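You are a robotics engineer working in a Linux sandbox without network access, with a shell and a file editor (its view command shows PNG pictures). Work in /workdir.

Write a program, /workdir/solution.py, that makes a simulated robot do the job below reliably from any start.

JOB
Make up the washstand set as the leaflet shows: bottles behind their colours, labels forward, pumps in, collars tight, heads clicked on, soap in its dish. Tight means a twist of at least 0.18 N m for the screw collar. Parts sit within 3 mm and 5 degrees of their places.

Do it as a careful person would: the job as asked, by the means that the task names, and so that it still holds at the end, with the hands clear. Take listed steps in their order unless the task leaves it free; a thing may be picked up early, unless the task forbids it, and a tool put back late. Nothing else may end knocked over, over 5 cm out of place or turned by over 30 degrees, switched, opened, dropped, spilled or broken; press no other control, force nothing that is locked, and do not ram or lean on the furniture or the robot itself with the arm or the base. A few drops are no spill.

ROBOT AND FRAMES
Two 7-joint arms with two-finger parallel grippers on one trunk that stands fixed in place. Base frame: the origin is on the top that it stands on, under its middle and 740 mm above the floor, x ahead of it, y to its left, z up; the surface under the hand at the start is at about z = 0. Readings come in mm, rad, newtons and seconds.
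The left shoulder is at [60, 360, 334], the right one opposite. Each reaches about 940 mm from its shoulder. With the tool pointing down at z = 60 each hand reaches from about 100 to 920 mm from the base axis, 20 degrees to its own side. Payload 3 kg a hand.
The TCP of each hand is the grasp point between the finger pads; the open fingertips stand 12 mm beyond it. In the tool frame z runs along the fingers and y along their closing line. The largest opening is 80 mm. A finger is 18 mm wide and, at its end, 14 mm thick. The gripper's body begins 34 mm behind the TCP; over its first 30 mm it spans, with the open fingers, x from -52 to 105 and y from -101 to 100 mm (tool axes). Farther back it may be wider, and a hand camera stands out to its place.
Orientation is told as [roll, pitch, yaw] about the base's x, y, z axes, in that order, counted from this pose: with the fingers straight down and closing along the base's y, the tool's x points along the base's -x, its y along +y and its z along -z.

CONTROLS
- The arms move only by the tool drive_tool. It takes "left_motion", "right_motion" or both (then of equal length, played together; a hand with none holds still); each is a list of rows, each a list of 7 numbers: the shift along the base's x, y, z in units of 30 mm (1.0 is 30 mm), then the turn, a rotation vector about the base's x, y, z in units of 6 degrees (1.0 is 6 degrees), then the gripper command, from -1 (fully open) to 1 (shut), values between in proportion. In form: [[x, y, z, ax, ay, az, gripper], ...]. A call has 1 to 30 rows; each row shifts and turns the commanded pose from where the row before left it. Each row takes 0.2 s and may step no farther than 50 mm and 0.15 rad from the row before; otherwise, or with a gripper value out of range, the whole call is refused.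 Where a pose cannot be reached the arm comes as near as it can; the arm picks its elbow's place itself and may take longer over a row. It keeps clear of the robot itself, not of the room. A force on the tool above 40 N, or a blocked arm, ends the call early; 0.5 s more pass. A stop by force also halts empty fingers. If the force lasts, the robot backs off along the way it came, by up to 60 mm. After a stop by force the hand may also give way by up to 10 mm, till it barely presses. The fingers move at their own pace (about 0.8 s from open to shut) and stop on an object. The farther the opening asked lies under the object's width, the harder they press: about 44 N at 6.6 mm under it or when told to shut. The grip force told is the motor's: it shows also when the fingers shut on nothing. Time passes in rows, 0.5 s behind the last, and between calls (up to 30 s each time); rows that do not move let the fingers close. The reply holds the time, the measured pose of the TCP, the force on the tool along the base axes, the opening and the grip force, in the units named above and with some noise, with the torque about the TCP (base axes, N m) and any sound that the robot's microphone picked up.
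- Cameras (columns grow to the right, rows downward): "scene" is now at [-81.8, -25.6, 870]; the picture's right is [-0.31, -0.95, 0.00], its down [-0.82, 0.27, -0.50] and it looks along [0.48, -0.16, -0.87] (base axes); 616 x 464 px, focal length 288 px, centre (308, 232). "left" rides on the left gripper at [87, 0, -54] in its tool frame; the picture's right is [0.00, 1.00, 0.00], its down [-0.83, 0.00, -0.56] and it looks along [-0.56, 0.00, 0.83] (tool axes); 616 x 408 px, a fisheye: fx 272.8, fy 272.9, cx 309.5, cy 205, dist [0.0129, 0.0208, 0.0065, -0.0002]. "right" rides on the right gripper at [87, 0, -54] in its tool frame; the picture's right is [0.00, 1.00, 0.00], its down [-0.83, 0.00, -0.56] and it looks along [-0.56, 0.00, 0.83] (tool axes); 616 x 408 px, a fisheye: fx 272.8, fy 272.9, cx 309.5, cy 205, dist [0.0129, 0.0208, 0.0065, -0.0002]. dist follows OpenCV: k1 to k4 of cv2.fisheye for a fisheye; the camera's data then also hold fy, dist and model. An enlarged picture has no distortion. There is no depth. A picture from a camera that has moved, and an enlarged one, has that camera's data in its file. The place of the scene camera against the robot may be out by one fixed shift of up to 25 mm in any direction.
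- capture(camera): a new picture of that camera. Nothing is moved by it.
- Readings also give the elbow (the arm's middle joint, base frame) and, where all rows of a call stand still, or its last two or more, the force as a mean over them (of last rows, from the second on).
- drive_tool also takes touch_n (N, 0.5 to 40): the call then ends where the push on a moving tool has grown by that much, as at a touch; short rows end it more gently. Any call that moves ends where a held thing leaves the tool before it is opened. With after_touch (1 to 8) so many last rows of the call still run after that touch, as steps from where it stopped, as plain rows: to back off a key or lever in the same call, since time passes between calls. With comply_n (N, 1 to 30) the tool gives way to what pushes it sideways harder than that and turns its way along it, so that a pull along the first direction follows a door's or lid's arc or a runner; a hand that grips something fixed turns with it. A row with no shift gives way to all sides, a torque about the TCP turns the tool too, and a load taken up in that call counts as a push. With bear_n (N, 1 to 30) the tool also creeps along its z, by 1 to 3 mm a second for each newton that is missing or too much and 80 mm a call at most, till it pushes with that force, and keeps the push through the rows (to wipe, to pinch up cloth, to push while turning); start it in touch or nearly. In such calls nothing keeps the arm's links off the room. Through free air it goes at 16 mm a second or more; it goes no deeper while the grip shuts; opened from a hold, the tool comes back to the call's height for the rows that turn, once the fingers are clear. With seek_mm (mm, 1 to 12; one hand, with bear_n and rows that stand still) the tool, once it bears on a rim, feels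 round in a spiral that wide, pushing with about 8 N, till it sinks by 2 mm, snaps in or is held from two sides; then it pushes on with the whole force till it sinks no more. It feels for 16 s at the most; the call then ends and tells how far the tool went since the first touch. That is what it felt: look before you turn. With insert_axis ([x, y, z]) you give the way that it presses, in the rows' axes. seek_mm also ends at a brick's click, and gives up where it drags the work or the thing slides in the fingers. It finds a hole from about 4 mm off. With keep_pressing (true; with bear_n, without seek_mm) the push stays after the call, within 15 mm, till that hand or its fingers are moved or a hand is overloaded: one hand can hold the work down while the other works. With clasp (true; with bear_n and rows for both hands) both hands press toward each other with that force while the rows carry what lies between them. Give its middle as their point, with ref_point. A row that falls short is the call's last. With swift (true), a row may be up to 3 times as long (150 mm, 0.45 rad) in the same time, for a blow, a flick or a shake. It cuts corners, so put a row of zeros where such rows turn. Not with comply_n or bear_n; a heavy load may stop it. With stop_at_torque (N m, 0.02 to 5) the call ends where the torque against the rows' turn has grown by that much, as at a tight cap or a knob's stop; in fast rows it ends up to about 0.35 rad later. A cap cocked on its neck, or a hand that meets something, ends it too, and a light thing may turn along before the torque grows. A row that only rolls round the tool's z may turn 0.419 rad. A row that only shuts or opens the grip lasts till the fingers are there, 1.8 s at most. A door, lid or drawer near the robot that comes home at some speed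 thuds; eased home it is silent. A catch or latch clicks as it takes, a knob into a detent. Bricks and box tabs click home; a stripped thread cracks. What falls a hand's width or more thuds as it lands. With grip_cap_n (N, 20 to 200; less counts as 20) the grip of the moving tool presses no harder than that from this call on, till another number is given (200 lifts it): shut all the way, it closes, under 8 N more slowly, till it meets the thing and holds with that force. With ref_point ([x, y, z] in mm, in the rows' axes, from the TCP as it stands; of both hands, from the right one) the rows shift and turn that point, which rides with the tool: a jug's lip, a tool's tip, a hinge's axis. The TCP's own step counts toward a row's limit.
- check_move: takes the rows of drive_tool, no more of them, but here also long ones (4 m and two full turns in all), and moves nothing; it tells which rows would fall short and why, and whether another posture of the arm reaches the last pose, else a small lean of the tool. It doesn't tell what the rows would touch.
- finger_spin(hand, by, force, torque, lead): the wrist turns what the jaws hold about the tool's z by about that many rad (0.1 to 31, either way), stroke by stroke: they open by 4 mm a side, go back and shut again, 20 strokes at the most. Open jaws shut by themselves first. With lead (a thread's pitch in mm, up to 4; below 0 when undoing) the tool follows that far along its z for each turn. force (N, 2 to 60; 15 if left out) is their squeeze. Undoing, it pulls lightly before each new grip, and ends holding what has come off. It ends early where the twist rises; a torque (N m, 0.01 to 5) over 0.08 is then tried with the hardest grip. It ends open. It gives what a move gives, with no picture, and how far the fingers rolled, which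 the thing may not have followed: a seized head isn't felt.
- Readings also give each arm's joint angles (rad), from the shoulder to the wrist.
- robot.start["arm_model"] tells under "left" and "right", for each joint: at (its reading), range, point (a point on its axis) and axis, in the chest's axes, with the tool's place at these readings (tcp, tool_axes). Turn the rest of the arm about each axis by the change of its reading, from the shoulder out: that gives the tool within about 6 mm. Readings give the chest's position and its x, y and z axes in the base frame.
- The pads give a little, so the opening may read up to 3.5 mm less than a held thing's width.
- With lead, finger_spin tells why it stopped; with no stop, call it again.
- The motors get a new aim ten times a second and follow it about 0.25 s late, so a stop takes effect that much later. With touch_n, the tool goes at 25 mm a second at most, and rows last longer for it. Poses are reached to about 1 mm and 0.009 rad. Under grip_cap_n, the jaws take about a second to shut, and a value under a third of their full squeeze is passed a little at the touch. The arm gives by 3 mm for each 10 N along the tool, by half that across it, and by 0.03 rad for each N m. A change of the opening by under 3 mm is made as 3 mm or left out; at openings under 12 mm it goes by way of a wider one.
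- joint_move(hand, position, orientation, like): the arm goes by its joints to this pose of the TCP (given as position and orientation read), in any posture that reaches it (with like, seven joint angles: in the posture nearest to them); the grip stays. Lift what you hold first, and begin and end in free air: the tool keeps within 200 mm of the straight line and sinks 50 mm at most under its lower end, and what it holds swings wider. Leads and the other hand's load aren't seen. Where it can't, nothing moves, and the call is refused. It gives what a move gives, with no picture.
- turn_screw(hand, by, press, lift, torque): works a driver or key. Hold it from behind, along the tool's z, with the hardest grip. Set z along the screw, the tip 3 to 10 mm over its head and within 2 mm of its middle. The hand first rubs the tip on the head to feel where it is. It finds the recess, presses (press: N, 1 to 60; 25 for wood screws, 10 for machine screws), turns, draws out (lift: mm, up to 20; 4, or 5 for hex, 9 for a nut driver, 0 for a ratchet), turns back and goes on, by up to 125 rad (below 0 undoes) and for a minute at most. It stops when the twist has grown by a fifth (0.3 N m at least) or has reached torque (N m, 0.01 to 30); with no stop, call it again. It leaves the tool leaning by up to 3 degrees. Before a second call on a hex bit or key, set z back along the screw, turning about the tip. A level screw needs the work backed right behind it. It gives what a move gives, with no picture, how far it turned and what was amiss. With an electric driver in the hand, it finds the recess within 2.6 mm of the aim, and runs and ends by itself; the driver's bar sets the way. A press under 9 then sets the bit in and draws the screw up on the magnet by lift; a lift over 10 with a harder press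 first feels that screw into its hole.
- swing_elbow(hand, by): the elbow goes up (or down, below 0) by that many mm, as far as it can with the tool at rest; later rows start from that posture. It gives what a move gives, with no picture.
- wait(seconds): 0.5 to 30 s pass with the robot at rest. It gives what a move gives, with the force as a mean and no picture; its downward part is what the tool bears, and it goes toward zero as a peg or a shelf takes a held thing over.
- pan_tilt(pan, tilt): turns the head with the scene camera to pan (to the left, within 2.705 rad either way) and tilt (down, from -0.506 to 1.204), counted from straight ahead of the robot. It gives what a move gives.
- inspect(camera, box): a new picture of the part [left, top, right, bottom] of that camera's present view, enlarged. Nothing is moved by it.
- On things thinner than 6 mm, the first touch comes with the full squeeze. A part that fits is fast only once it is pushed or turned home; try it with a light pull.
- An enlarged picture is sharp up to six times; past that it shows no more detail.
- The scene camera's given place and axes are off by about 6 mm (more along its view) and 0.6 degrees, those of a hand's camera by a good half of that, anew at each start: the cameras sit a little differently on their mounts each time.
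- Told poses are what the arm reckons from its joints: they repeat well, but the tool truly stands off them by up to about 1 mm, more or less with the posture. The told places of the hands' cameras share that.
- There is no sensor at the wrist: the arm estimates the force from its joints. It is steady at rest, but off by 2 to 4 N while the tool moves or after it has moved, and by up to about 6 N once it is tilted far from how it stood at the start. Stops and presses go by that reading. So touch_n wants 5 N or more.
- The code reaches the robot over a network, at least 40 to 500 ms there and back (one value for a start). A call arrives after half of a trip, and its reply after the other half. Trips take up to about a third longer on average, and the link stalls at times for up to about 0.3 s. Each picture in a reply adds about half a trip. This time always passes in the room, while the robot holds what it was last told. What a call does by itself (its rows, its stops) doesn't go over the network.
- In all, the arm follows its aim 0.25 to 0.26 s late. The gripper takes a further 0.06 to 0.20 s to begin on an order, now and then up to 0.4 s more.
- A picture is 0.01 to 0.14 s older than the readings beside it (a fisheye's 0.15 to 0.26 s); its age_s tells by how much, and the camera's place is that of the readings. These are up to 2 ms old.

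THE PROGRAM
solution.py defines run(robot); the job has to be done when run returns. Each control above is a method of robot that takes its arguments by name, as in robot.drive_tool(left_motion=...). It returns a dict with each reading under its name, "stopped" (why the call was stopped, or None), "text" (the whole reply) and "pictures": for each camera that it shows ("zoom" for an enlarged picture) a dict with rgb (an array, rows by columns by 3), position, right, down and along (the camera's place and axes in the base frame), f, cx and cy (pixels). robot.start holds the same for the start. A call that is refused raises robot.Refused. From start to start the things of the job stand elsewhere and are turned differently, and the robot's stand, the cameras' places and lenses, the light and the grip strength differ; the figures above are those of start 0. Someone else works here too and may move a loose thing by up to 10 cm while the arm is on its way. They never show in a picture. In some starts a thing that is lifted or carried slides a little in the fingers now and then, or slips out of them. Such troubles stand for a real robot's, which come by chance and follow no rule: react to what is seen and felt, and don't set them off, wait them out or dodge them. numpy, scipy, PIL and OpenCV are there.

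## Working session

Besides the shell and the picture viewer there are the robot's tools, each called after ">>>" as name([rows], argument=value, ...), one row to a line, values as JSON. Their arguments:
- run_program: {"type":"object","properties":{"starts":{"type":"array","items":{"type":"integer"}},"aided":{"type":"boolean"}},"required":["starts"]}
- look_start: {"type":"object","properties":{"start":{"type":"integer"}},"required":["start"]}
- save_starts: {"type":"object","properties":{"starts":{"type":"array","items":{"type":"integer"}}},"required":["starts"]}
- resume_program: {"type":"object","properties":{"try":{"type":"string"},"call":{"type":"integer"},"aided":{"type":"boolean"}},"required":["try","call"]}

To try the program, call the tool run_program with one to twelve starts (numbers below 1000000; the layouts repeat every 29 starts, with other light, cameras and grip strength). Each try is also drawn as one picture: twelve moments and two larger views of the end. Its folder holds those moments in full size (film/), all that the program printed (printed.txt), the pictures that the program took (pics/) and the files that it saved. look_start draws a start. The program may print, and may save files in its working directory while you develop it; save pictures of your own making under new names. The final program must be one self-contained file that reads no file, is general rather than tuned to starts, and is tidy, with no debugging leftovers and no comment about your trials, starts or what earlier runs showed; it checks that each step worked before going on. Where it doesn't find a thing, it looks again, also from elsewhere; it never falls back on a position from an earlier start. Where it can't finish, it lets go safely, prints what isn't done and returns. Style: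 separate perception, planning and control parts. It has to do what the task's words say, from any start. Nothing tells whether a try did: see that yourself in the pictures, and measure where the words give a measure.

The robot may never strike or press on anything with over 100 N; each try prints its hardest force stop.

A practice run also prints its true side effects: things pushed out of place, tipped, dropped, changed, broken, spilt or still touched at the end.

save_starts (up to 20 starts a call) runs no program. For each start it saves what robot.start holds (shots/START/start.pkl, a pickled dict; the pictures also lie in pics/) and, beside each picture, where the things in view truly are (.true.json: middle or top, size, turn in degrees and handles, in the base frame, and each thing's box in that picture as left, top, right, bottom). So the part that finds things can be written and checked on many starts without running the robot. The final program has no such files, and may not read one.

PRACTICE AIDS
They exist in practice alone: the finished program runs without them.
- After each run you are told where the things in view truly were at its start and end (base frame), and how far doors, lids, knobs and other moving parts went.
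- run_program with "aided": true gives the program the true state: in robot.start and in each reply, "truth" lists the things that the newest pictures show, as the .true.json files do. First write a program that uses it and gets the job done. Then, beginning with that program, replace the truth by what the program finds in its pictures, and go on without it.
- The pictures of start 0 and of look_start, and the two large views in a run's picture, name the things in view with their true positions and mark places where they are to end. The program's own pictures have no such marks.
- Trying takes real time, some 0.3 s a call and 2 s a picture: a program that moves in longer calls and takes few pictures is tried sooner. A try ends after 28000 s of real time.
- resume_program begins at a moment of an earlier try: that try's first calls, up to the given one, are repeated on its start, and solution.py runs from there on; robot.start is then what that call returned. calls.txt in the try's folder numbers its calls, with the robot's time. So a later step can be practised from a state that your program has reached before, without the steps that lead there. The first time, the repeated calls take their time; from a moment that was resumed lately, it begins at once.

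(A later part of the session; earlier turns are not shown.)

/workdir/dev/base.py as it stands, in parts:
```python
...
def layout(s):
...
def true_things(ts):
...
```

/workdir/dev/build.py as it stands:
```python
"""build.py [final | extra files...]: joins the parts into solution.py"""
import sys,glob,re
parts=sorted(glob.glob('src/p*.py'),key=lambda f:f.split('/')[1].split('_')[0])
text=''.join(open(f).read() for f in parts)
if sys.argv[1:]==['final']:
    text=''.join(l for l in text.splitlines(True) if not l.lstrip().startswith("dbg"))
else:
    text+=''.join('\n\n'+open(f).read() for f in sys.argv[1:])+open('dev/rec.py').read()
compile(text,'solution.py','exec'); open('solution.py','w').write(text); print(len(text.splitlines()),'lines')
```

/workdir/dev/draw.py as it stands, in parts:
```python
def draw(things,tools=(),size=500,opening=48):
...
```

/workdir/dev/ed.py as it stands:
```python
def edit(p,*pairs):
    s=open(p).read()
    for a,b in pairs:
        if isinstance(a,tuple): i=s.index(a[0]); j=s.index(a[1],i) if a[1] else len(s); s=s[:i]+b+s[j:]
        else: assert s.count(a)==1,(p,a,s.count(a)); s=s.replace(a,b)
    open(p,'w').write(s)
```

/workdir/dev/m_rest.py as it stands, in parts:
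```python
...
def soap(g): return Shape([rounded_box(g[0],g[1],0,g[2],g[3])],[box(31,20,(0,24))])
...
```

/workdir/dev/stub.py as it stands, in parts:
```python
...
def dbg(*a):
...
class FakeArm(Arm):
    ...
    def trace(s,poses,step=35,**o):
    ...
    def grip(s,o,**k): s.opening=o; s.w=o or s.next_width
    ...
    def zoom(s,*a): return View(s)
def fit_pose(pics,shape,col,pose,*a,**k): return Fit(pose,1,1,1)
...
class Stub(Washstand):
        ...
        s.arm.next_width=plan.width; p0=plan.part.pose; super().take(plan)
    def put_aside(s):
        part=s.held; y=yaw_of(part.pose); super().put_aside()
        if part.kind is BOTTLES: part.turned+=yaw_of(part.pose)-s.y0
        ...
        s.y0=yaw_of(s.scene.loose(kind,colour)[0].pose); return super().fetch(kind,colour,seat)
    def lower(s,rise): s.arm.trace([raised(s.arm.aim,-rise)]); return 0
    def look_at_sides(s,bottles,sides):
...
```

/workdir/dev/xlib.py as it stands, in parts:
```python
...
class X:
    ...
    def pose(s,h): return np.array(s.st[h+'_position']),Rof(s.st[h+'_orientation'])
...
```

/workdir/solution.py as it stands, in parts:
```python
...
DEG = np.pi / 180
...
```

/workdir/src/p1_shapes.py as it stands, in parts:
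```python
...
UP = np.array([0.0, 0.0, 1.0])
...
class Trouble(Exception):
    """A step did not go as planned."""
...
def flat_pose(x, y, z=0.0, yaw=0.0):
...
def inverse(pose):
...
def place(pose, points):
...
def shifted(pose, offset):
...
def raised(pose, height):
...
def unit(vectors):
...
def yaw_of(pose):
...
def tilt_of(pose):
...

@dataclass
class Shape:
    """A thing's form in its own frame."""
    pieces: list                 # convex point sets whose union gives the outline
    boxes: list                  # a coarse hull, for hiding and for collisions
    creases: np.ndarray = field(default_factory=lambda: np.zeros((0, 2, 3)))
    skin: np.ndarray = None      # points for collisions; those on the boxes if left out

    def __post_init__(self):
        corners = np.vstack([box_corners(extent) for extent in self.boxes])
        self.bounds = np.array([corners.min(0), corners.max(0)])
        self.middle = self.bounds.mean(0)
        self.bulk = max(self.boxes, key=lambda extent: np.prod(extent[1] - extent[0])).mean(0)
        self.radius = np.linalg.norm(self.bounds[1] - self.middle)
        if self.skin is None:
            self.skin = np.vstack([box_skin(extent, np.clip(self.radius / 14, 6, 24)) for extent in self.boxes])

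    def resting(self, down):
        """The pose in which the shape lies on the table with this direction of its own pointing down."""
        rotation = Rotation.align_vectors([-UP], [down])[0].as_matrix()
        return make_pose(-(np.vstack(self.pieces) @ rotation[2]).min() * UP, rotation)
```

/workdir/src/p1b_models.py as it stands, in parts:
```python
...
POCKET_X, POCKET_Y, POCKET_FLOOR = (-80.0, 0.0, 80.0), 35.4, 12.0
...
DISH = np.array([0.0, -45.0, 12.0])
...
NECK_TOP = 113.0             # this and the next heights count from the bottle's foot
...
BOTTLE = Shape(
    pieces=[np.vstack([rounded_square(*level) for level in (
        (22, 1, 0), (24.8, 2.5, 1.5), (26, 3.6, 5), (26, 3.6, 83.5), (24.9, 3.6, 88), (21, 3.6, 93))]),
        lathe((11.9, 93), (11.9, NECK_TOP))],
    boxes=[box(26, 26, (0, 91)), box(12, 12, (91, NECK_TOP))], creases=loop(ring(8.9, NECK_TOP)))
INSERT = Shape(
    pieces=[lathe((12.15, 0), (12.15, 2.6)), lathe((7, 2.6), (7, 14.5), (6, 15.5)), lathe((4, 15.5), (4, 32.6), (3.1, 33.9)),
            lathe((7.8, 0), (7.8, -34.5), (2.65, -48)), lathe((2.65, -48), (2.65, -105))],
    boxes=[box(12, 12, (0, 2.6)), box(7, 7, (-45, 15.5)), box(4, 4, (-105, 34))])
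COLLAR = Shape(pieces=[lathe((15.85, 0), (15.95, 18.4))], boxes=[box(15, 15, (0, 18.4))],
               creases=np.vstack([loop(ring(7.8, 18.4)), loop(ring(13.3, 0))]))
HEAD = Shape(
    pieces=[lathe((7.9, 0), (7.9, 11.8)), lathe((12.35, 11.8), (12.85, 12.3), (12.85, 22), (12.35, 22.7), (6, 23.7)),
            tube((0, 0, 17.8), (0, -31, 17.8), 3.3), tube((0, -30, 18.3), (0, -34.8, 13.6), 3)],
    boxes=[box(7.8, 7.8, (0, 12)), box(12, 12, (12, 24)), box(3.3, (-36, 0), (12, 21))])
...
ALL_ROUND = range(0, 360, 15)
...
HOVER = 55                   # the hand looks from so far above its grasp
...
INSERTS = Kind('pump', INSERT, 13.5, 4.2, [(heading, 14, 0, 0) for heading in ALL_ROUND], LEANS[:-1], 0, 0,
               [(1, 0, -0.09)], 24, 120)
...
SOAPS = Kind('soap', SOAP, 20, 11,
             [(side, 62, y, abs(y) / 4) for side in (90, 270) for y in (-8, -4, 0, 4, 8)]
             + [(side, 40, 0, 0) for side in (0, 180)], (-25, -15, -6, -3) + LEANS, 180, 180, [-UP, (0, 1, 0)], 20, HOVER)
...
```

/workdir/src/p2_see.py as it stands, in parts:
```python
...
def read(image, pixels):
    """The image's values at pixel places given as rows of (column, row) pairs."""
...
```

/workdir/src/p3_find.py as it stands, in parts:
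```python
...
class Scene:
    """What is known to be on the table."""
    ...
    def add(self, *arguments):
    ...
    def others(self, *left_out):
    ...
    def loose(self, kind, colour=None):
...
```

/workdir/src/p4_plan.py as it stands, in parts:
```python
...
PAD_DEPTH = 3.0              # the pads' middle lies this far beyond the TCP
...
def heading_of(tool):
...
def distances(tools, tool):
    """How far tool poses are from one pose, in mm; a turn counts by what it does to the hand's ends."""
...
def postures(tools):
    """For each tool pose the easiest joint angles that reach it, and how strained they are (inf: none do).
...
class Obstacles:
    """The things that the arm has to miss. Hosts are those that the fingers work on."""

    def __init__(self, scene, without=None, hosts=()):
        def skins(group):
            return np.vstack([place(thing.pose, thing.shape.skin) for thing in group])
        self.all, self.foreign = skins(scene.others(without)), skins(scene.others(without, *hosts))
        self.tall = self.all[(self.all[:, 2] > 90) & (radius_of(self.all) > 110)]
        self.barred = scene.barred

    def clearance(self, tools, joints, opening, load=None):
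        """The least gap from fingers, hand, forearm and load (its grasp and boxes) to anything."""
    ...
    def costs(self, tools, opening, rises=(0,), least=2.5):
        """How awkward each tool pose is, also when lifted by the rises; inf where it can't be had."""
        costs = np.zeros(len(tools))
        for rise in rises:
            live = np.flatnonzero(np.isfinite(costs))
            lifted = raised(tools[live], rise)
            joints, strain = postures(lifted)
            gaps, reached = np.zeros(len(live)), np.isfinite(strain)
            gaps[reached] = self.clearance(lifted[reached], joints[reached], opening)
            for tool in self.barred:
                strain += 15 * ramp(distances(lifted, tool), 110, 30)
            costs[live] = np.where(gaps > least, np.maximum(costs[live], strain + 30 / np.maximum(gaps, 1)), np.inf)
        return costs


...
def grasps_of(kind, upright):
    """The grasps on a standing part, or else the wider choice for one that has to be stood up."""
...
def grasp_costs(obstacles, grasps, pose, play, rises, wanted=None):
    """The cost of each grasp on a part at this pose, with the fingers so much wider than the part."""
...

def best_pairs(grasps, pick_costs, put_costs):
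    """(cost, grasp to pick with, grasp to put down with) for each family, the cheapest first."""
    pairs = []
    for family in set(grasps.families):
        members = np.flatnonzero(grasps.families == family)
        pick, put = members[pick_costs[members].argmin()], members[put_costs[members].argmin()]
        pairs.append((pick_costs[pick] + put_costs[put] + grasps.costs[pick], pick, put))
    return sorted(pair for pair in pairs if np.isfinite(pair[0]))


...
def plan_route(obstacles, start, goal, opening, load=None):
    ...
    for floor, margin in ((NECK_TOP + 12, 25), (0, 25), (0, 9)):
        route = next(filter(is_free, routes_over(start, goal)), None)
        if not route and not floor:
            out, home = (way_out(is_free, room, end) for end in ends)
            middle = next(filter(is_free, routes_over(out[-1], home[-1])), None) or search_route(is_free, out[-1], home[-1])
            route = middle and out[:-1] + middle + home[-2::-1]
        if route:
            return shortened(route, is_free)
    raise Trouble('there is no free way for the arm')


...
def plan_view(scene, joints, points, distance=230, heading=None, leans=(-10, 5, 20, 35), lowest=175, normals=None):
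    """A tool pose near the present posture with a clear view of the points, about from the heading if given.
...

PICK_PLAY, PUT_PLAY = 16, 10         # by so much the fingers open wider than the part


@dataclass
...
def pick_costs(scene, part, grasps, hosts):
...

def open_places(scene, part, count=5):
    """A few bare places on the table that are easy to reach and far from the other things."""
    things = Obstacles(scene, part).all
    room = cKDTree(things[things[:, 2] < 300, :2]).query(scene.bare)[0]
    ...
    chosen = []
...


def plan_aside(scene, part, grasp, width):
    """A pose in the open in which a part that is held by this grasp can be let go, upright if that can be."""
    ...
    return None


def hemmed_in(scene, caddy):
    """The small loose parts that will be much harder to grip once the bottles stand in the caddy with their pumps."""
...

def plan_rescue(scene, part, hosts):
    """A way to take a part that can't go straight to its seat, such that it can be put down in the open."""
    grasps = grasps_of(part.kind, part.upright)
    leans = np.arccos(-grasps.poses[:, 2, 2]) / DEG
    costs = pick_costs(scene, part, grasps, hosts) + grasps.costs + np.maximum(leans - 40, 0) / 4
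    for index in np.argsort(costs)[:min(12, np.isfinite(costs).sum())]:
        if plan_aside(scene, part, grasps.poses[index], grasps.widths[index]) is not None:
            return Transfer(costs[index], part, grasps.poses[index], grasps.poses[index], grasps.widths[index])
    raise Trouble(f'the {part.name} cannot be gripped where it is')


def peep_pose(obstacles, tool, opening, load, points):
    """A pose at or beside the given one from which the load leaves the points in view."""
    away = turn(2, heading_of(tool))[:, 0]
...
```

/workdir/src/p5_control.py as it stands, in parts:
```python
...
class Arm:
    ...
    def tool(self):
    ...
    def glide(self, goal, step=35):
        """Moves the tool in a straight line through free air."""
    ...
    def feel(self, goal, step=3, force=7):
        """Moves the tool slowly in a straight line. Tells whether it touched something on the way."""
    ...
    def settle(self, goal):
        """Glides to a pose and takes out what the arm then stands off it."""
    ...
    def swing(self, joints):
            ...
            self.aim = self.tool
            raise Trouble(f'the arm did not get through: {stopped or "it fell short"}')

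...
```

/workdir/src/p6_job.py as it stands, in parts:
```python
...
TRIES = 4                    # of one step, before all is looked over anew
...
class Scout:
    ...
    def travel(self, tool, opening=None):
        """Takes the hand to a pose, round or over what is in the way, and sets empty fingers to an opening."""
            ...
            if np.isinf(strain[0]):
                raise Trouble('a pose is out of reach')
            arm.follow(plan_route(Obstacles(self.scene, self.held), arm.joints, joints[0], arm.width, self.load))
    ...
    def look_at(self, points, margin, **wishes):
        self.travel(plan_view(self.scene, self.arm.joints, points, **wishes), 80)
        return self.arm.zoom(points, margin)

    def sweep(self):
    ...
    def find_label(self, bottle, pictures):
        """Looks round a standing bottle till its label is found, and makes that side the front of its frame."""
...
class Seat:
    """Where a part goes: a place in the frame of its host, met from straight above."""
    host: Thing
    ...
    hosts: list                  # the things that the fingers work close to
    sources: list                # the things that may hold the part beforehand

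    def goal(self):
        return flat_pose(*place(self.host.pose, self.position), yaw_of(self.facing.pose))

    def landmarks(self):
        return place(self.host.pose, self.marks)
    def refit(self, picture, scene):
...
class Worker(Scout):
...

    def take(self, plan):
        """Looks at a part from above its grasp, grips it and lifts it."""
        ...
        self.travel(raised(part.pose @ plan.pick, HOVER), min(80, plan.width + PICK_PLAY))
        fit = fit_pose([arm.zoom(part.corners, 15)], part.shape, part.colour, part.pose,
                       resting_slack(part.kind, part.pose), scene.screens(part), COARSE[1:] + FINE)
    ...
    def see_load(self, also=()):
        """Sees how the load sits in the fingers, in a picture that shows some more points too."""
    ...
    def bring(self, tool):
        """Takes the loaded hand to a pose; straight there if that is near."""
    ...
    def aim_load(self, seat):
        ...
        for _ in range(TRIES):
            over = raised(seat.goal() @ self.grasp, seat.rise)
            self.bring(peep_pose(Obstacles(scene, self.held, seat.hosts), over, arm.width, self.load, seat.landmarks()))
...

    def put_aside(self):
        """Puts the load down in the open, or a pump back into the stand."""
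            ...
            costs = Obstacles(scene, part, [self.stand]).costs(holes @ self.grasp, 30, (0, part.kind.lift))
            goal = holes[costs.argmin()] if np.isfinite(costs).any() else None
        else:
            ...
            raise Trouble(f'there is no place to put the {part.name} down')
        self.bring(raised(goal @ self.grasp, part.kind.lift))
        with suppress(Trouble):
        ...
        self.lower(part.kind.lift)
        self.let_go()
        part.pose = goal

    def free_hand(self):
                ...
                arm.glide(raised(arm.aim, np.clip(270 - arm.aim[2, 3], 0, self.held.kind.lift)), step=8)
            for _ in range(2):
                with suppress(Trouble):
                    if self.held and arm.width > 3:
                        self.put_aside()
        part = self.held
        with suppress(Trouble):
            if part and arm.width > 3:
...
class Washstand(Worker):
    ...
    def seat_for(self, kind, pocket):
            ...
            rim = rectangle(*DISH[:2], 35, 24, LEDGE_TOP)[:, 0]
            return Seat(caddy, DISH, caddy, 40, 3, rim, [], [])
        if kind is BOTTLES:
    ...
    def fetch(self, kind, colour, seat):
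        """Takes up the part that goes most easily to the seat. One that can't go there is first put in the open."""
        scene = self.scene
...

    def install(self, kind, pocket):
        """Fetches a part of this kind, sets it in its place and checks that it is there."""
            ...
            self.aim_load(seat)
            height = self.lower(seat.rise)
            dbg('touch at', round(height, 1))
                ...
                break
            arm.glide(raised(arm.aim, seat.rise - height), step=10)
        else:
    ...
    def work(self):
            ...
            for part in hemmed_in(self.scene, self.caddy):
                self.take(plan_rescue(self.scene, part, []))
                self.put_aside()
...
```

View /workdir/start0/pics/000_scene.png

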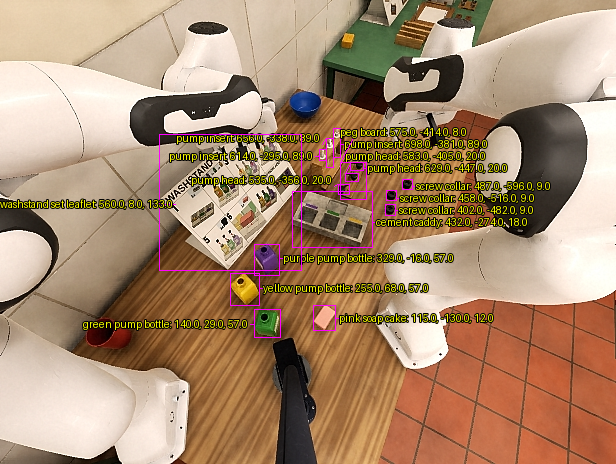

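```bash
cd /workdir && cat > tmp/d13.py <<'E'
exec(open('dev/base.py').read()); exec(open('dev/draw.py').read())
ims=[]
for k in (12,13):
    sc=Scene(); sc.things=true_things(layout(k)); ims.append(draw(sc.things))
    caddy=[t for t in sc.things if t.name=='caddy'][0]; soap=sc.loose(SOAPS)[0]
    g=grasps_of(SOAPS,True)
    def show(tag,c):
        ok=np.isfinite(c+g.costs); idx=np.argsort(c+g.costs)[:min(8,ok.sum())]
        print(k,tag,ok.sum(),[(round(heading_of(g.poses[i])/DEG),round(np.degrees(np.arctan2(g.poses[i][2,0],-g.poses[i][2,2]))),int(g.widths[i]),round(float(c[i]),1)) for i in idx])
    show('pick now',pick_costs(sc,soap,g,[]))
    sc.things=[t for t in sc.things if t.kind in(None,SOAPS)]
    for x in POCKET_X:
        for sh,h in((BOTTLE,0),(INSERT,NECK_TOP),(COLLAR,100),(HEAD,135)): sc.add('',sh,caddy.pose@flat_pose(x,POCKET_Y,12+h))
    show('pick later',pick_costs(sc,soap,g,[]))
    show('put',grasp_costs(Obstacles(sc,soap),g,flat_pose(*place(caddy.pose,DISH),yaw_of(caddy.pose)),PUT_PLAY,{0,HOVER,40}))
    print(soap.pose[:3,3],yaw_of(soap.pose)/DEG,caddy.pose[:3,3],yaw_of(caddy.pose)/DEG)
cv2.imwrite('tmp/d.png',np.hstack(ims))
E
python3 tmp/d13.py
```

```text
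12 pick now 10 [(180, 0, 40, 10.2), (180, 10, 40, 11.6), (180, -3, 40, 15.2), (-90, -25, 62, 14.1), (-90, -25, 62, 13.7), (90, 27, 62, 15.8), (90, 41, 62, 10.8), (90, 27, 62, 17.8)]
12 pick later 10 [(180, 0, 40, 10.2), (180, 10, 40, 11.6), (180, -3, 40, 15.2), (-90, -25, 62, 14.1), (-90, -25, 62, 13.7), (90, 27, 62, 15.8), (90, 41, 62, 10.8), (90, 27, 62, 17.8)]
12 put 24 [(90, -15, 62, 5.8), (90, -20, 62, 5.3), (90, -25, 62, 4.8), (90, -10, 62, 5.8), (90, -15, 62, 5.9), (90, -30, 62, 4.8), (90, -15, 62, 5.0), (90, -10, 62, 5.5)]
[  17. -166.    0.] 89.0 [ 329. -250.    0.] 73.0
13 pick now 86 [(-90, 27, 62, 2.4), (180, -25, 40, 2.9), (0, 27, 40, 2.9), (-90, 20, 62, 4.0), (0, 20, 40, 4.2), (-90, 27, 62, 2.5), (-90, 20, 62, 3.7), (180, -20, 40, 4.8)]
13 pick later 29 [(-90, -3, 62, 6.3), (-90, -6, 62, 6.5), (-90, 0, 62, 6.9), (-90, -3, 62, 6.3), (-90, -3, 62, 6.3), (-90, 20, 62, 5.3), (-90, -6, 62, 6.4), (-90, -6, 62, 6.6)]
13 put 0 []
[ 202. -177.    0.] 94.0 [ 358. -259.    0.] 91.0
```

View /workdir/tmp/d.png

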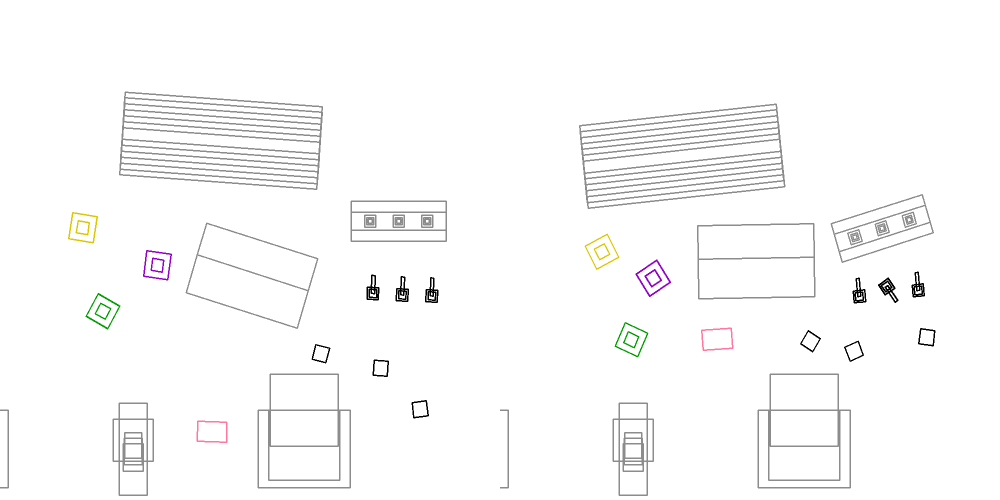

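```bash
cd /workdir && cat > tmp/d13.py <<'E'
exec(open('dev/base.py').read()); exec(open('dev/draw.py').read())
for k in range(20):
    sc=Scene(); sc.things=true_things(layout(k))
    caddy=[t for t in sc.things if t.name=='caddy'][0]; soap=sc.loose(SOAPS)[0]
    leaf=[t for t in sc.things if t.name=='leaflet'][0]
    g=grasps_of(SOAPS,True)
    sc.things=[t for t in sc.things if t.kind in(None,SOAPS)]
    for x in POCKET_X:
        for sh,h in((BOTTLE,0),(INSERT,NECK_TOP),(COLLAR,100),(HEAD,135)): sc.add('',sh,caddy.pose@flat_pose(x,POCKET_Y,12+h))
    goal=flat_pose(*place(caddy.pose,DISH),yaw_of(caddy.pose))
    c=grasp_costs(Obstacles(sc,soap),g,goal,PUT_PLAY,{0,HOVER,40})
    print(k,'yaw',round(yaw_of(caddy.pose)/DEG),'dish-leaf',(place(inverse(leaf.pose),goal[:3,3])+(0,97,0)).round(),'n',np.isfinite(c).sum(),round(c.min(),1))
    if k==13:
        ob=Obstacles(sc,soap); ob2=copy.copy(sc); ob2.things=[t for t in sc.things if t.name not in('leaflet','wall')]; ob2=Obstacles(ob2,soap)
        for i in range(len(g.poses)):
            if abs(g.poses[i][1,3]+PAD_DEPTH*g.poses[i][1,2])>7 and g.widths[i]>50 and abs(g.poses[i][2,0])<.45:
                T=goal@g.poses[i]; Ts=np.array([T,raised(T,55)]); q,st=postures(Ts)
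                print('  ',round(heading_of(g.poses[i])/DEG),round(np.degrees(np.arctan2(g.poses[i][2,0],-g.poses[i][2,2]))),round(g.poses[i][1,3]),st.round(1),ob.clearance(Ts,q,72).round(1),ob2.clearance(Ts,q,72).round(1))
E
python3 tmp/d13.py
```

```text
0 yaw 50 dish-leaf [ 183. -171.   12.] n 15 5.0
1 yaw 27 dish-leaf [  28. -227.   12.] n 38 5.1
2 yaw -176 dish-leaf [ -19. -200.   12.] n 38 4.9
3 yaw 164 dish-leaf [  -2. -211.   12.] n 38 4.7
4 yaw 178 dish-leaf [  32. -150.   12.] n 36 4.9
5 yaw 128 dish-leaf [  -2. -175.   12.] n 29 4.8
6 yaw -33 dish-leaf [ 100. -186.   12.] n 38 5.5
7 yaw -139 dish-leaf [ -94. -217.   12.] n 38 5.1
8 yaw 134 dish-leaf [  49. -181.   12.] n 33 4.7
9 yaw 45 dish-leaf [  86. -148.   12.] n 26 4.9
10 yaw 118 dish-leaf [ 161. -111.   12.] n 17 5.3
11 yaw -163 dish-leaf [ -13. -152.   12.] n 38 5.0
12 yaw 73 dish-leaf [  94. -124.   12.] n 24 4.8
13 yaw 91 dish-leaf [137. -83.  12.] n 0 inf
   90 -25 -9 [0. 0.] [-5.  -6.7] [ 6.  25.2]
   90 -15 -9 [0. 0.] [-11.4  -1.5] [ 6.  16.7]
   90 -6 -8 [0.  0.1] [-6.4  7.5] [5.2 7.5]
   90 -3 -8 [0. 0.] [-3.6  4.1] [5.  4.1]
   90 -20 -9 [0. 0.] [-7.  -5.4] [ 6.2 20.9]
   90 -10 -9 [0. 0.] [-6.8  4. ] [ 5.5 11.8]
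   90 0 -8 [0. 0.] [1.3 0.4] [4.8 0.4]
   90 10 -7 [0.  0.2] [-2.6 -6.5] [-2.6 -6.5]
   90 20 -7 [2.  0.9] [-14.3  -2. ] [-14.3  -2. ]
   90 -25 7 [0. 0.] [-8.   1.8] [ 5.5 10.1]
   90 -15 7 [0. 0.] [-5.   1.2] [4.8 1.2]
   90 -6 8 [0.  0.2] [-0.3 -8.4] [-0.3 -8.4]
   90 -3 8 [0.  0.2] [ -2.9 -11.9] [ -2.9 -11.9]
   90 -20 7 [0. 0.] [-7.5  5.9] [5.  5.9]
   90 -10 7 [0. 0.] [ 0.6 -3.9] [ 3.7 -3.9]
   90 0 8 [0. 0.] [ -5.6 -13. ] [ -5.6 -13. ]
   90 10 9 [0.  0.6] [-16.1  -9.3] [-16.1  -9.3]
   90 20 9 [5.1 2.5] [-16.1 -16.6] [-16.1 -16.6]
   -90 -25 -7 [6.1 3.2] [-14.3  -9.4] [-14.3  -9.4]
   -90 -15 -7 [0.7 0.3] [-10.  -11.6] [-10.  -11.6]
   -90 -6 -8 [0.  0.1] [-11.7 -10.6] [-11.7 -10.6]
   -90 -3 -8 [0.  0.1] [-11.3 -11.4] [-11.3 -11.4]
   -90 -20 -7 [2.  0.9] [-14.3 -11. ] [-14.3 -11. ]
   -90 -10 -7 [0.  0.2] [-9.9 -9.9] [-9.9 -9.9]
   -90 0 -8 [0. 0.] [-11.6 -11.6] [-11.6 -11.6]
   -90 10 -9 [0. 0.] [-11.6 -11.5] [-11.6 -11.5]
   -90 20 -9 [0. 0.] [-4.8 -4.6] [-4.8 -4.6]
   -90 -25 9 [6.3 5.1] [-22.8 -22.9] [-22.8 -22.9]
   -90 -15 9 [1.  0.6] [-14.3  -9.2] [-14.3  -9.2]
   -90 -6 8 [0.  0.1] [-8.9 -6. ] [-8.9 -6. ]
   -90 -3 8 [0.  0.2] [-9.7 -6. ] [-9.7 -6. ]
   -90 -20 9 [5.3 2.1] [-14.3 -16.6] [-14.3 -16.6]
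   -90 -10 9 [0.  0.6] [-13.5  -6. ] [-13.5  -6. ]
   -90 0 8 [0. 0.] [-10.8  -8.4] [-10.8  -8.4]
   -90 10 7 [0. 0.] [-11.   -9.6] [-11.   -9.6]
   -90 20 7 [0. 0.] [-11.6  -6.7] [-11.6  -6.7]
14 yaw -6 dish-leaf [  81. -235.   12.] n 38 5.1
15 yaw -4 dish-leaf [  44. -183.   12.] n 34 6.3
16 yaw -111 dish-leaf [   6. -201.   12.] n 38 5.0
17 yaw -114 dish-leaf [  42. -224.   12.] n 38 5.1
18 yaw -96 dish-leaf [  22. -294.   12.] n 24 9.8
19 yaw 21 dish-leaf [ 127. -208.   12.] n 38 5.1
```

```bash
cd /workdir && cat src/p1_shapes.py | sed -n 1,110p && (export OMP_NUM_THREADS=1; V=1 python3 dev/stub.py 12 | grep -v '^take\|^held\|^host\|^width\|^touch\|^label' | tail -22)
```

```text
"""Makes up the washstand set with the right arm and its hand camera.

The file has five parts: geometry and shapes, perception, planning, control and the job.
Lengths are in mm and angles in rad; a pose is a 4 x 4 matrix in the base frame.
"""
import copy
import itertools
from contextlib import suppress
from dataclasses import dataclass, field

import cv2
import numpy as np
from scipy.spatial import cKDTree
from scipy.spatial.transform import Rotation

# ======================================================================================
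# Geometry and shapes
# ======================================================================================

DEG = np.pi / 180
UP = np.array([0.0, 0.0, 1.0])
TOOL_DOWN = np.diag([-1.0, 1.0, -1.0])
CORNERS = np.array(list(itertools.product((0, 1), repeat=3)))


class Trouble(Exception):
    """A step did not go as planned."""


def turn(axis, angle):
    """Rotation matrices about a coordinate axis (0, 1 or 2), one for each angle."""
    angle = np.asarray(angle, float)
    i, j = (axis + 1) % 3, (axis + 2) % 3
    matrix = np.zeros(angle.shape + (3, 3))
    matrix[..., axis, axis] = 1
    matrix[..., i, i] = matrix[..., j, j] = np.cos(angle)
    matrix[..., j, i] = np.sin(angle)
    matrix[..., i, j] = -np.sin(angle)
    return matrix


def make_pose(position=(0, 0, 0), rotation=np.eye(3)):
    position, rotation = np.asarray(position, float), np.asarray(rotation, float)
    pose = np.zeros(np.broadcast_shapes(position.shape[:-1], rotation.shape[:-2]) + (4, 4))
    pose[..., :3, :3], pose[..., :3, 3], pose[..., 3, 3] = rotation, position, 1
    return pose


def flat_pose(x, y, z=0.0, yaw=0.0):
    return make_pose((x, y, z), turn(2, yaw))


def tool_rotation(heading, lean):
    """The tool pointing down, camera opposite the heading, wrist leaning toward the heading."""
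    return turn(2, heading) @ turn(1, lean) @ TOOL_DOWN


def inverse(pose):
    return np.linalg.inv(pose)


def place(pose, points):
    return np.asarray(points, float) @ pose[:3, :3].T + pose[:3, 3]


def shifted(pose, offset):
    return make_pose(offset) @ pose


def raised(pose, height):
    return shifted(pose, height * UP)


def spun(pose, centre, angle):
    """The pose turned about the vertical line through a point."""
    return make_pose(centre, turn(2, angle)) @ shifted(pose, -np.asarray(centre))


def wrap(angle, period=2 * np.pi):
    return (angle + period / 2) % period - period / 2


def unit(vectors):
    return vectors / np.maximum(np.linalg.norm(vectors, axis=-1, keepdims=True), 1e-12)


def yaw_of(pose):
    return np.arctan2(pose[..., 1, 0], pose[..., 0, 0])


def tilt_of(pose):
    return np.arccos(np.clip(pose[..., 2, 2], -1, 1))


def rotation_vector(rotation):
    return Rotation.from_matrix(rotation).as_rotvec()


def from_rotation_vector(vector):
    return Rotation.from_rotvec(vector).as_matrix()


def angle_between(a, b):
    return np.linalg.norm(rotation_vector(a[:3, :3].T @ b[:3, :3]))


def box(x, y, z):
    """A box as its lowest and highest corner; a single number means that far to both sides."""
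    return np.array([span if np.ndim(span) else (-span, span) for span in (x, y, z)], float).T

strokes of 45 lean 41
== collar cost 8.3 lean 20 t 0
strokes of 60 lean 20
== collar cost 10.5 lean 30 t 0
strokes of 120 lean 0
== head cost 6.8 lean 27 t 0
== head cost 6.0 lean 20 t 0
== head cost 2.7 lean 0 t 0
== soap cost 22.8 lean 25 t 0
Mishap: there is no free way for the arm.
TROUBLE there is no free way for the arm
== soap cost 37.8 lean 25 t 0
Mishap: there is no free way for the arm.
TROUBLE there is no free way for the arm
== soap cost 52.8 lean 25 t 0
Mishap: there is no free way for the arm.
TROUBLE there is no free way for the arm
== soap cost 67.8 lean 25 t 0
Mishap: there is no free way for the arm.
TROUBLE there is no free way for the arm
Not done: soap
12 104s 277 out4/1s; out16/0s; out19/1s; out8/1s; aside collar [184. -72.   0.] 0; out6/1s; out9/0s; soap c23 l25; out5/1s; out14/0s; rrt FAIL 7s; out5/1s; out14/0s; rrt FAIL 8s; TROUBLE there is no free way for the arm; soap c38 l25; out5/1s; out14/0s; rrt FAIL 7s; out5/1s; out14/0s; rrt FAIL 8s; TROUBLE there is no free way for the arm; soap c53 l25; out5/1s; out14/0s; rrt FAIL 7s; out5/1s; out14/0s; rrt FAIL 8s; TROUBLE there is no free way for the arm; soap c68 l25; out5/1s; out14/0s; rrt FAIL 8s; out5/1s; out14/0s; rrt FAIL 8s; TROUBLE there is no free way for the arm
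```

```bash
cd /workdir && cat > tmp/e1.py <<'E'
exec(open('dev/ed.py').read())
edit('src/p4_plan.py',
('''    """The things that the arm has to miss. Hosts are those that the fingers work on."""

    def __init__(self, scene, without=None, hosts=()):''','''    """The things that the arm has to miss. Hosts are those that the fingers work on; way is how the hand rises."""

    def __init__(self, scene, without=None, hosts=(), way=UP):'''),
("        self.barred = scene.barred\n","        self.barred, self.way = scene.barred, way\n"),
("            lifted = raised(tools[live], rise)\n","            lifted = shifted(tools[live], rise * self.way)\n"),
(("@dataclass\nclass Transfer:","def open_places"),'''@dataclass
class Transfer:
    """A way to take a part: the tool in the part's frame when it grips, and as it counts from then on."""
    cost: float
    part: Thing
    pick: np.ndarray
    put: np.ndarray
    width: float
    direct: bool = True      # the part can go on to its seat without being put down


def pick_costs(scene, part, grasps, hosts, wanted=None):
    hosts = [part] + [host for host in hosts if np.linalg.norm((host.middle - part.middle)[:2]) < host.shape.radius]
    return grasp_costs(Obstacles(scene, hosts=hosts), grasps, part.pose, PICK_PLAY, {0, HOVER, part.kind.lift}, wanted)


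def put_costs(scene, part, grasps, seat, wanted=None):
    obstacles = Obstacles(scene, part, seat.hosts, seat.way())
    return grasp_costs(obstacles, grasps, seat.goal(), PUT_PLAY, {0, HOVER, seat.rise}, wanted)


def plan_transfers(scene, part, seat):
    """The ways to take a part straight to its seat, one for each family of grasps."""
    grasps = grasps_of(part.kind, part.upright)
    picks = pick_costs(scene, part, grasps, seat.hosts + seat.sources)
    puts = put_costs(scene, part, grasps, seat, np.isin(grasps.families, grasps.families[np.isfinite(picks)]))
    return [Transfer(cost, part, grasps.poses[pick], grasps.poses[put], grasps.widths[pick])
            for cost, pick, put in best_pairs(grasps, picks, puts)]


'''),
(("def plan_aside(","def hemmed_in"),'''def aside_poses(scene, part, grasp, width):
    """(cost, pose) for places in the open where a part held by this grasp can be let go, upright if that can be."""
    obstacles, places = Obstacles(scene, part), open_places(scene, part)
    beneath = unit(grasp[:3, 2] * (1, 1, 0))
    for down in (-UP, beneath):
        if places and down @ grasp[:3, 2] > 0.4:
            rest = part.shape.resting(down)
            goals = np.array([flat_pose(*spot, 0, yaw * DEG) @ rest for spot in places for yaw in ALL_ROUND[::2]])
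            costs = obstacles.costs(goals @ grasp, min(80, width + PUT_PLAY), (0, HOVER))
            costs += np.repeat(np.arange(len(places)), len(goals) // len(places))
            if np.isfinite(costs.min()):
                return [(costs[index], goals[index]) for index in np.argsort(costs)[:np.isfinite(costs).sum()]]
    return []


def plan_aside(scene, part, grasp, width, seat=None):
    """The pose in which to put a part down for a while; if its seat is given, one from which it gets there well."""
    choices = aside_poses(scene, part, grasp, width)[:24]
    if not choices:
        raise Trouble(f'there is no place to put the {part.name} down')
    if seat is None or not part.front_known or tilt_of(choices[0][1]) > DEG:
        return choices[0][1]
    grasps, later, moved = grasps_of(part.kind, True), copy.copy(scene), copy.copy(part)
    later.things = scene.others(part) + [moved]
    puts = put_costs(scene, part, grasps, seat)
    wanted = np.isin(grasps.families, grasps.families[np.isfinite(puts)])

    def onward(choice):
        cost, moved.pose = choice
        return cost + min([99] + [pair[0] for pair in best_pairs(grasps, pick_costs(later, moved, grasps, [], wanted), puts)])
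    return min(choices, key=onward)[1]


'''),
(("def plan_rescue(","def peep_pose"),'''def plan_rescue(scene, part, hosts):
    """The best way, if there is any, to take a part such that it can be put down in the open."""
    grasps = grasps_of(part.kind, part.upright)
    leans = np.arccos(-grasps.poses[:, 2, 2]) / DEG
    costs = pick_costs(scene, part, grasps, hosts) + grasps.costs + np.maximum(leans - 40, 0) / 4
    for index in np.argsort(costs)[:min(12, np.isfinite(costs).sum())]:
        grasp, width = grasps.poses[index], grasps.widths[index]
        if aside_poses(scene, part, grasp, width):
            return [Transfer(costs[index] + DETOUR, part, grasp, grasp, width, direct=False)]
    return []


'''),
("PICK_PLAY, PUT_PLAY = 16, 10         # by so much the fingers open wider than the part\n",
 "PICK_PLAY, PUT_PLAY = 16, 10         # by so much the fingers open wider than the part\nDETOUR = 14                          # the cost of putting a part down on its way\n"),
("""def best_pairs(grasps, pick_costs, put_costs):""","def best_pairs(grasps, picks, puts):"),
("members[pick_costs[members].argmin()], members[put_costs[members].argmin()]","members[picks[members].argmin()], members[puts[members].argmin()]"),
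("(pick_costs[pick] + put_costs[put] + grasps.costs[pick], pick, put)","(picks[pick] + puts[put] + grasps.costs[pick], pick, put)"),
)
edit('src/p6_job.py',
('met from straight above."""','met from above."""'),
('''    sources: list                # the things that may hold the part beforehand
''','''    sources: list                # the things that may hold the part beforehand
    slant: float = 0.0           # the way up from the goal leans to the front by this much
'''),
('''    def landmarks(self):''','''    def way(self):
        return UP - self.slant * self.facing.pose[:3, 1]

    def over(self, grasp):
        """The tool's pose when the part hangs clear of its goal."""
        return shifted(self.goal() @ grasp, self.rise * self.way())

    def landmarks(self):'''),
(('''    def take(self, plan):''','''        fit = fit_pose([arm.zoom(part.corners, 15)]'''),'''    def reach_for(self, planner):
        """Takes the hand to above the grasp of the cheapest plan that the arm finds a way to. Tells that plan."""
        for _ in range(TRIES):
            plan = min(planner(), key=lambda plan: plan.cost, default=None)
            if plan is None:
                break
            dbg('==', plan.part.name, 'cost', round(plan.cost, 1), 'lean', round(np.degrees(np.arccos(-plan.pick[2, 2]))), 't', self.arm.reading['t'], '' if plan.direct else 'DETOUR')
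            with suppress(NoWay):
                self.travel(raised(plan.part.pose @ plan.pick, HOVER), min(80, plan.width + PICK_PLAY))
                return plan
        raise Trouble('a part cannot be gripped where it is')

    def take(self, plan):
        """Looks at a part from above its grasp, grips it and lifts it."""
        arm, scene, part = self.arm, self.scene, plan.part
'''),
(('''            over = raised(seat.goal() @ self.grasp, seat.rise)''','''    def put_aside'''),'''            over, obstacles = seat.over(self.grasp), Obstacles(scene, self.held, seat.hosts, seat.way())
            self.bring(peep_pose(obstacles, over, arm.width, self.load, seat.landmarks()))
            seat.refit(self.see_load(seat.landmarks()), scene)
            if np.isinf(obstacles.costs((seat.goal() @ self.grasp)[None], arm.width, (0, seat.rise), -1.5)[0]):
                raise Trouble(f'the {self.held.name} sits badly in the fingers')
            if distances(seat.over(self.grasp), over) < 10:
                arm.settle(seat.over(self.grasp))
                return
        raise Trouble(f'the {self.held.name} does not come to rest in the fingers')

    def lower(self, rise, way=UP):
        """Lowers the load from so far above its goal till it touches. Tells how far above the goal it then is."""
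        arm = self.arm
        bottom = shifted(arm.aim, -(rise + 4) * way)
        if not (rise > 40 and arm.feel(shifted(bottom, 30 * way), step=5)):
            arm.feel(bottom, step=2.5)
        return arm.tool[2, 3] - bottom[2, 3] - 4

    def let_go(self, way=UP):
        """Opens the fingers a little and draws them off upward."""
        arm = self.arm
        if self.held:
            self.held.pose = arm.tool @ inverse(self.grasp)
        self.held = self.grasp = None
        if arm.opening == 0:
            arm.grip(min(80, arm.width + PUT_PLAY + 1))
        arm.glide(shifted(arm.aim, HOVER * way), step=10)

'''),
("    def put_aside(self):","    def put_aside(self, seat=None):"),
(('''            goal = holes[costs.argmin()] if''','''        self.bring(raised(goal @ self.grasp, part.kind.lift))'''),'''            if not np.isfinite(costs).any():
                raise Trouble('the pump cannot be put back')
            goal = holes[costs.argmin()]
        else:
            goal = plan_aside(scene, part, self.grasp, self.arm.width, seat)
'''),
("return Seat(caddy, DISH, caddy, 40, 3, rim, [], [])","return Seat(caddy, DISH, caddy, HOVER, 3, rim, [], [], slant=0.22)"),
(('''        """Takes up the part that goes most easily''','''    def install'''),'''        """Takes up the part that goes most easily to the seat. One that can't go there well is first put in the open."""
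        def plans():
            direct = [plan for part in parts if part.front_known for plan in plan_transfers(self.scene, part, seat)]
            if any(plan.cost < DETOUR + 6 for plan in direct):
                return direct
            return direct + [plan for part in parts if not (direct and kind is INSERTS)
                             for plan in plan_rescue(self.scene, part, seat.hosts + seat.sources)
                             if not direct or part not in detoured]
        parts, detoured = self.scene.loose(kind, colour), []
        if not parts:
            raise Trouble(f'the {" ".join(filter(None, (colour, kind.name)))} was not found')
        for _ in range(TRIES):
            if not parts[0].front_known:
                self.find_label(parts[0], [])
            plan = self.reach_for(plans)
            self.take(plan)
            if plan.direct:
                return
            self.put_aside(seat)
            detoured.append(plan.part)
        raise Trouble(f'the {kind.name} cannot be brought to its place')

'''),
("height = self.lower(seat.rise)","height = self.lower(seat.rise, seat.way())"),
("arm.glide(raised(arm.aim, seat.rise - height), step=10)","arm.glide(shifted(arm.aim, (seat.rise - height) * seat.way()), step=10)"),
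("""        self.let_go()
        part.pose = raised(seat.goal()""","""        self.let_go(seat.way())
        part.pose = raised(seat.goal()"""),
("self.take(plan_rescue(self.scene, part, []))","self.take(self.reach_for(lambda: plan_rescue(self.scene, part, [])))"),
("raise Trouble('a pose is out of reach')","raise NoWay('a pose is out of reach')"),
)
edit('src/p4_plan.py',("raise Trouble('there is no free way for the arm')","raise NoWay('there is no free way for the arm')"))
edit('src/p5_control.py',("raise Trouble(f'the arm did not get through: {stopped or \"it fell short\"}')","raise Trouble(f'the arm was stopped: {stopped}') if stopped else NoWay('the arm fell short')"))
edit('src/p1_shapes.py',('''    """A step did not go as planned."""
''','''    """A step did not go as planned."""


class NoWay(Trouble):
    """The arm cannot get to a pose, but has touched nothing."""
'''))
edit('dev/stub.py',("def put_aside(s):","def put_aside(s,seat=None):"),("super().put_aside()","super().put_aside(seat)"),("def lower(s,rise): s.arm.trace([raised(s.arm.aim,-rise)])","def lower(s,rise,way=UP): s.arm.trace([shifted(s.arm.aim,-rise*way)])"))
E
python3 tmp/e1.py && dev/par.sh dev/stub.py 12 13 | cut -c1-900
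```

```text
12 61s 277 collar c28 l20; out4/1s; out16/0s; out19/1s; out8/1s; aside collar [184. -72.   0.] 0; out6/1s; out9/0s; soap c23 l25; out5/1s; out14/0s; rrt FAIL 7s; out5/1s; out14/0s; rrt FAIL 7s; soap c24 l0; out5/1s; out15/1s; out15/1s; out7/1s; aside soap [200. -40.   0.] 0
13 38s 62 collar c15 l10; out14/1s; out19/1s; out19/1s; out5/1s; soap c17 l3; out5/1s; out18/1s; out18/1s; out7/1s
```

```bash
cd /workdir && cat > tmp/e1.py <<'E'
exec(open('dev/ed.py').read())
edit('src/p6_job.py',
('''        self.travel(plan_view(self.scene, self.arm.joints, points, **wishes), 80)
        return self.arm.zoom(points, margin)
''','''        for _ in range(2):
            with suppress(NoWay):
                self.travel(plan_view(self.scene, self.arm.joints, points, **wishes), 80)
                return self.arm.zoom(points, margin)
        raise NoWay('the arm gets to no place to look from')
'''))
E
python3 tmp/e1.py && python3 dev/build.py dev/truth.py
```

```text
2203 lines
```

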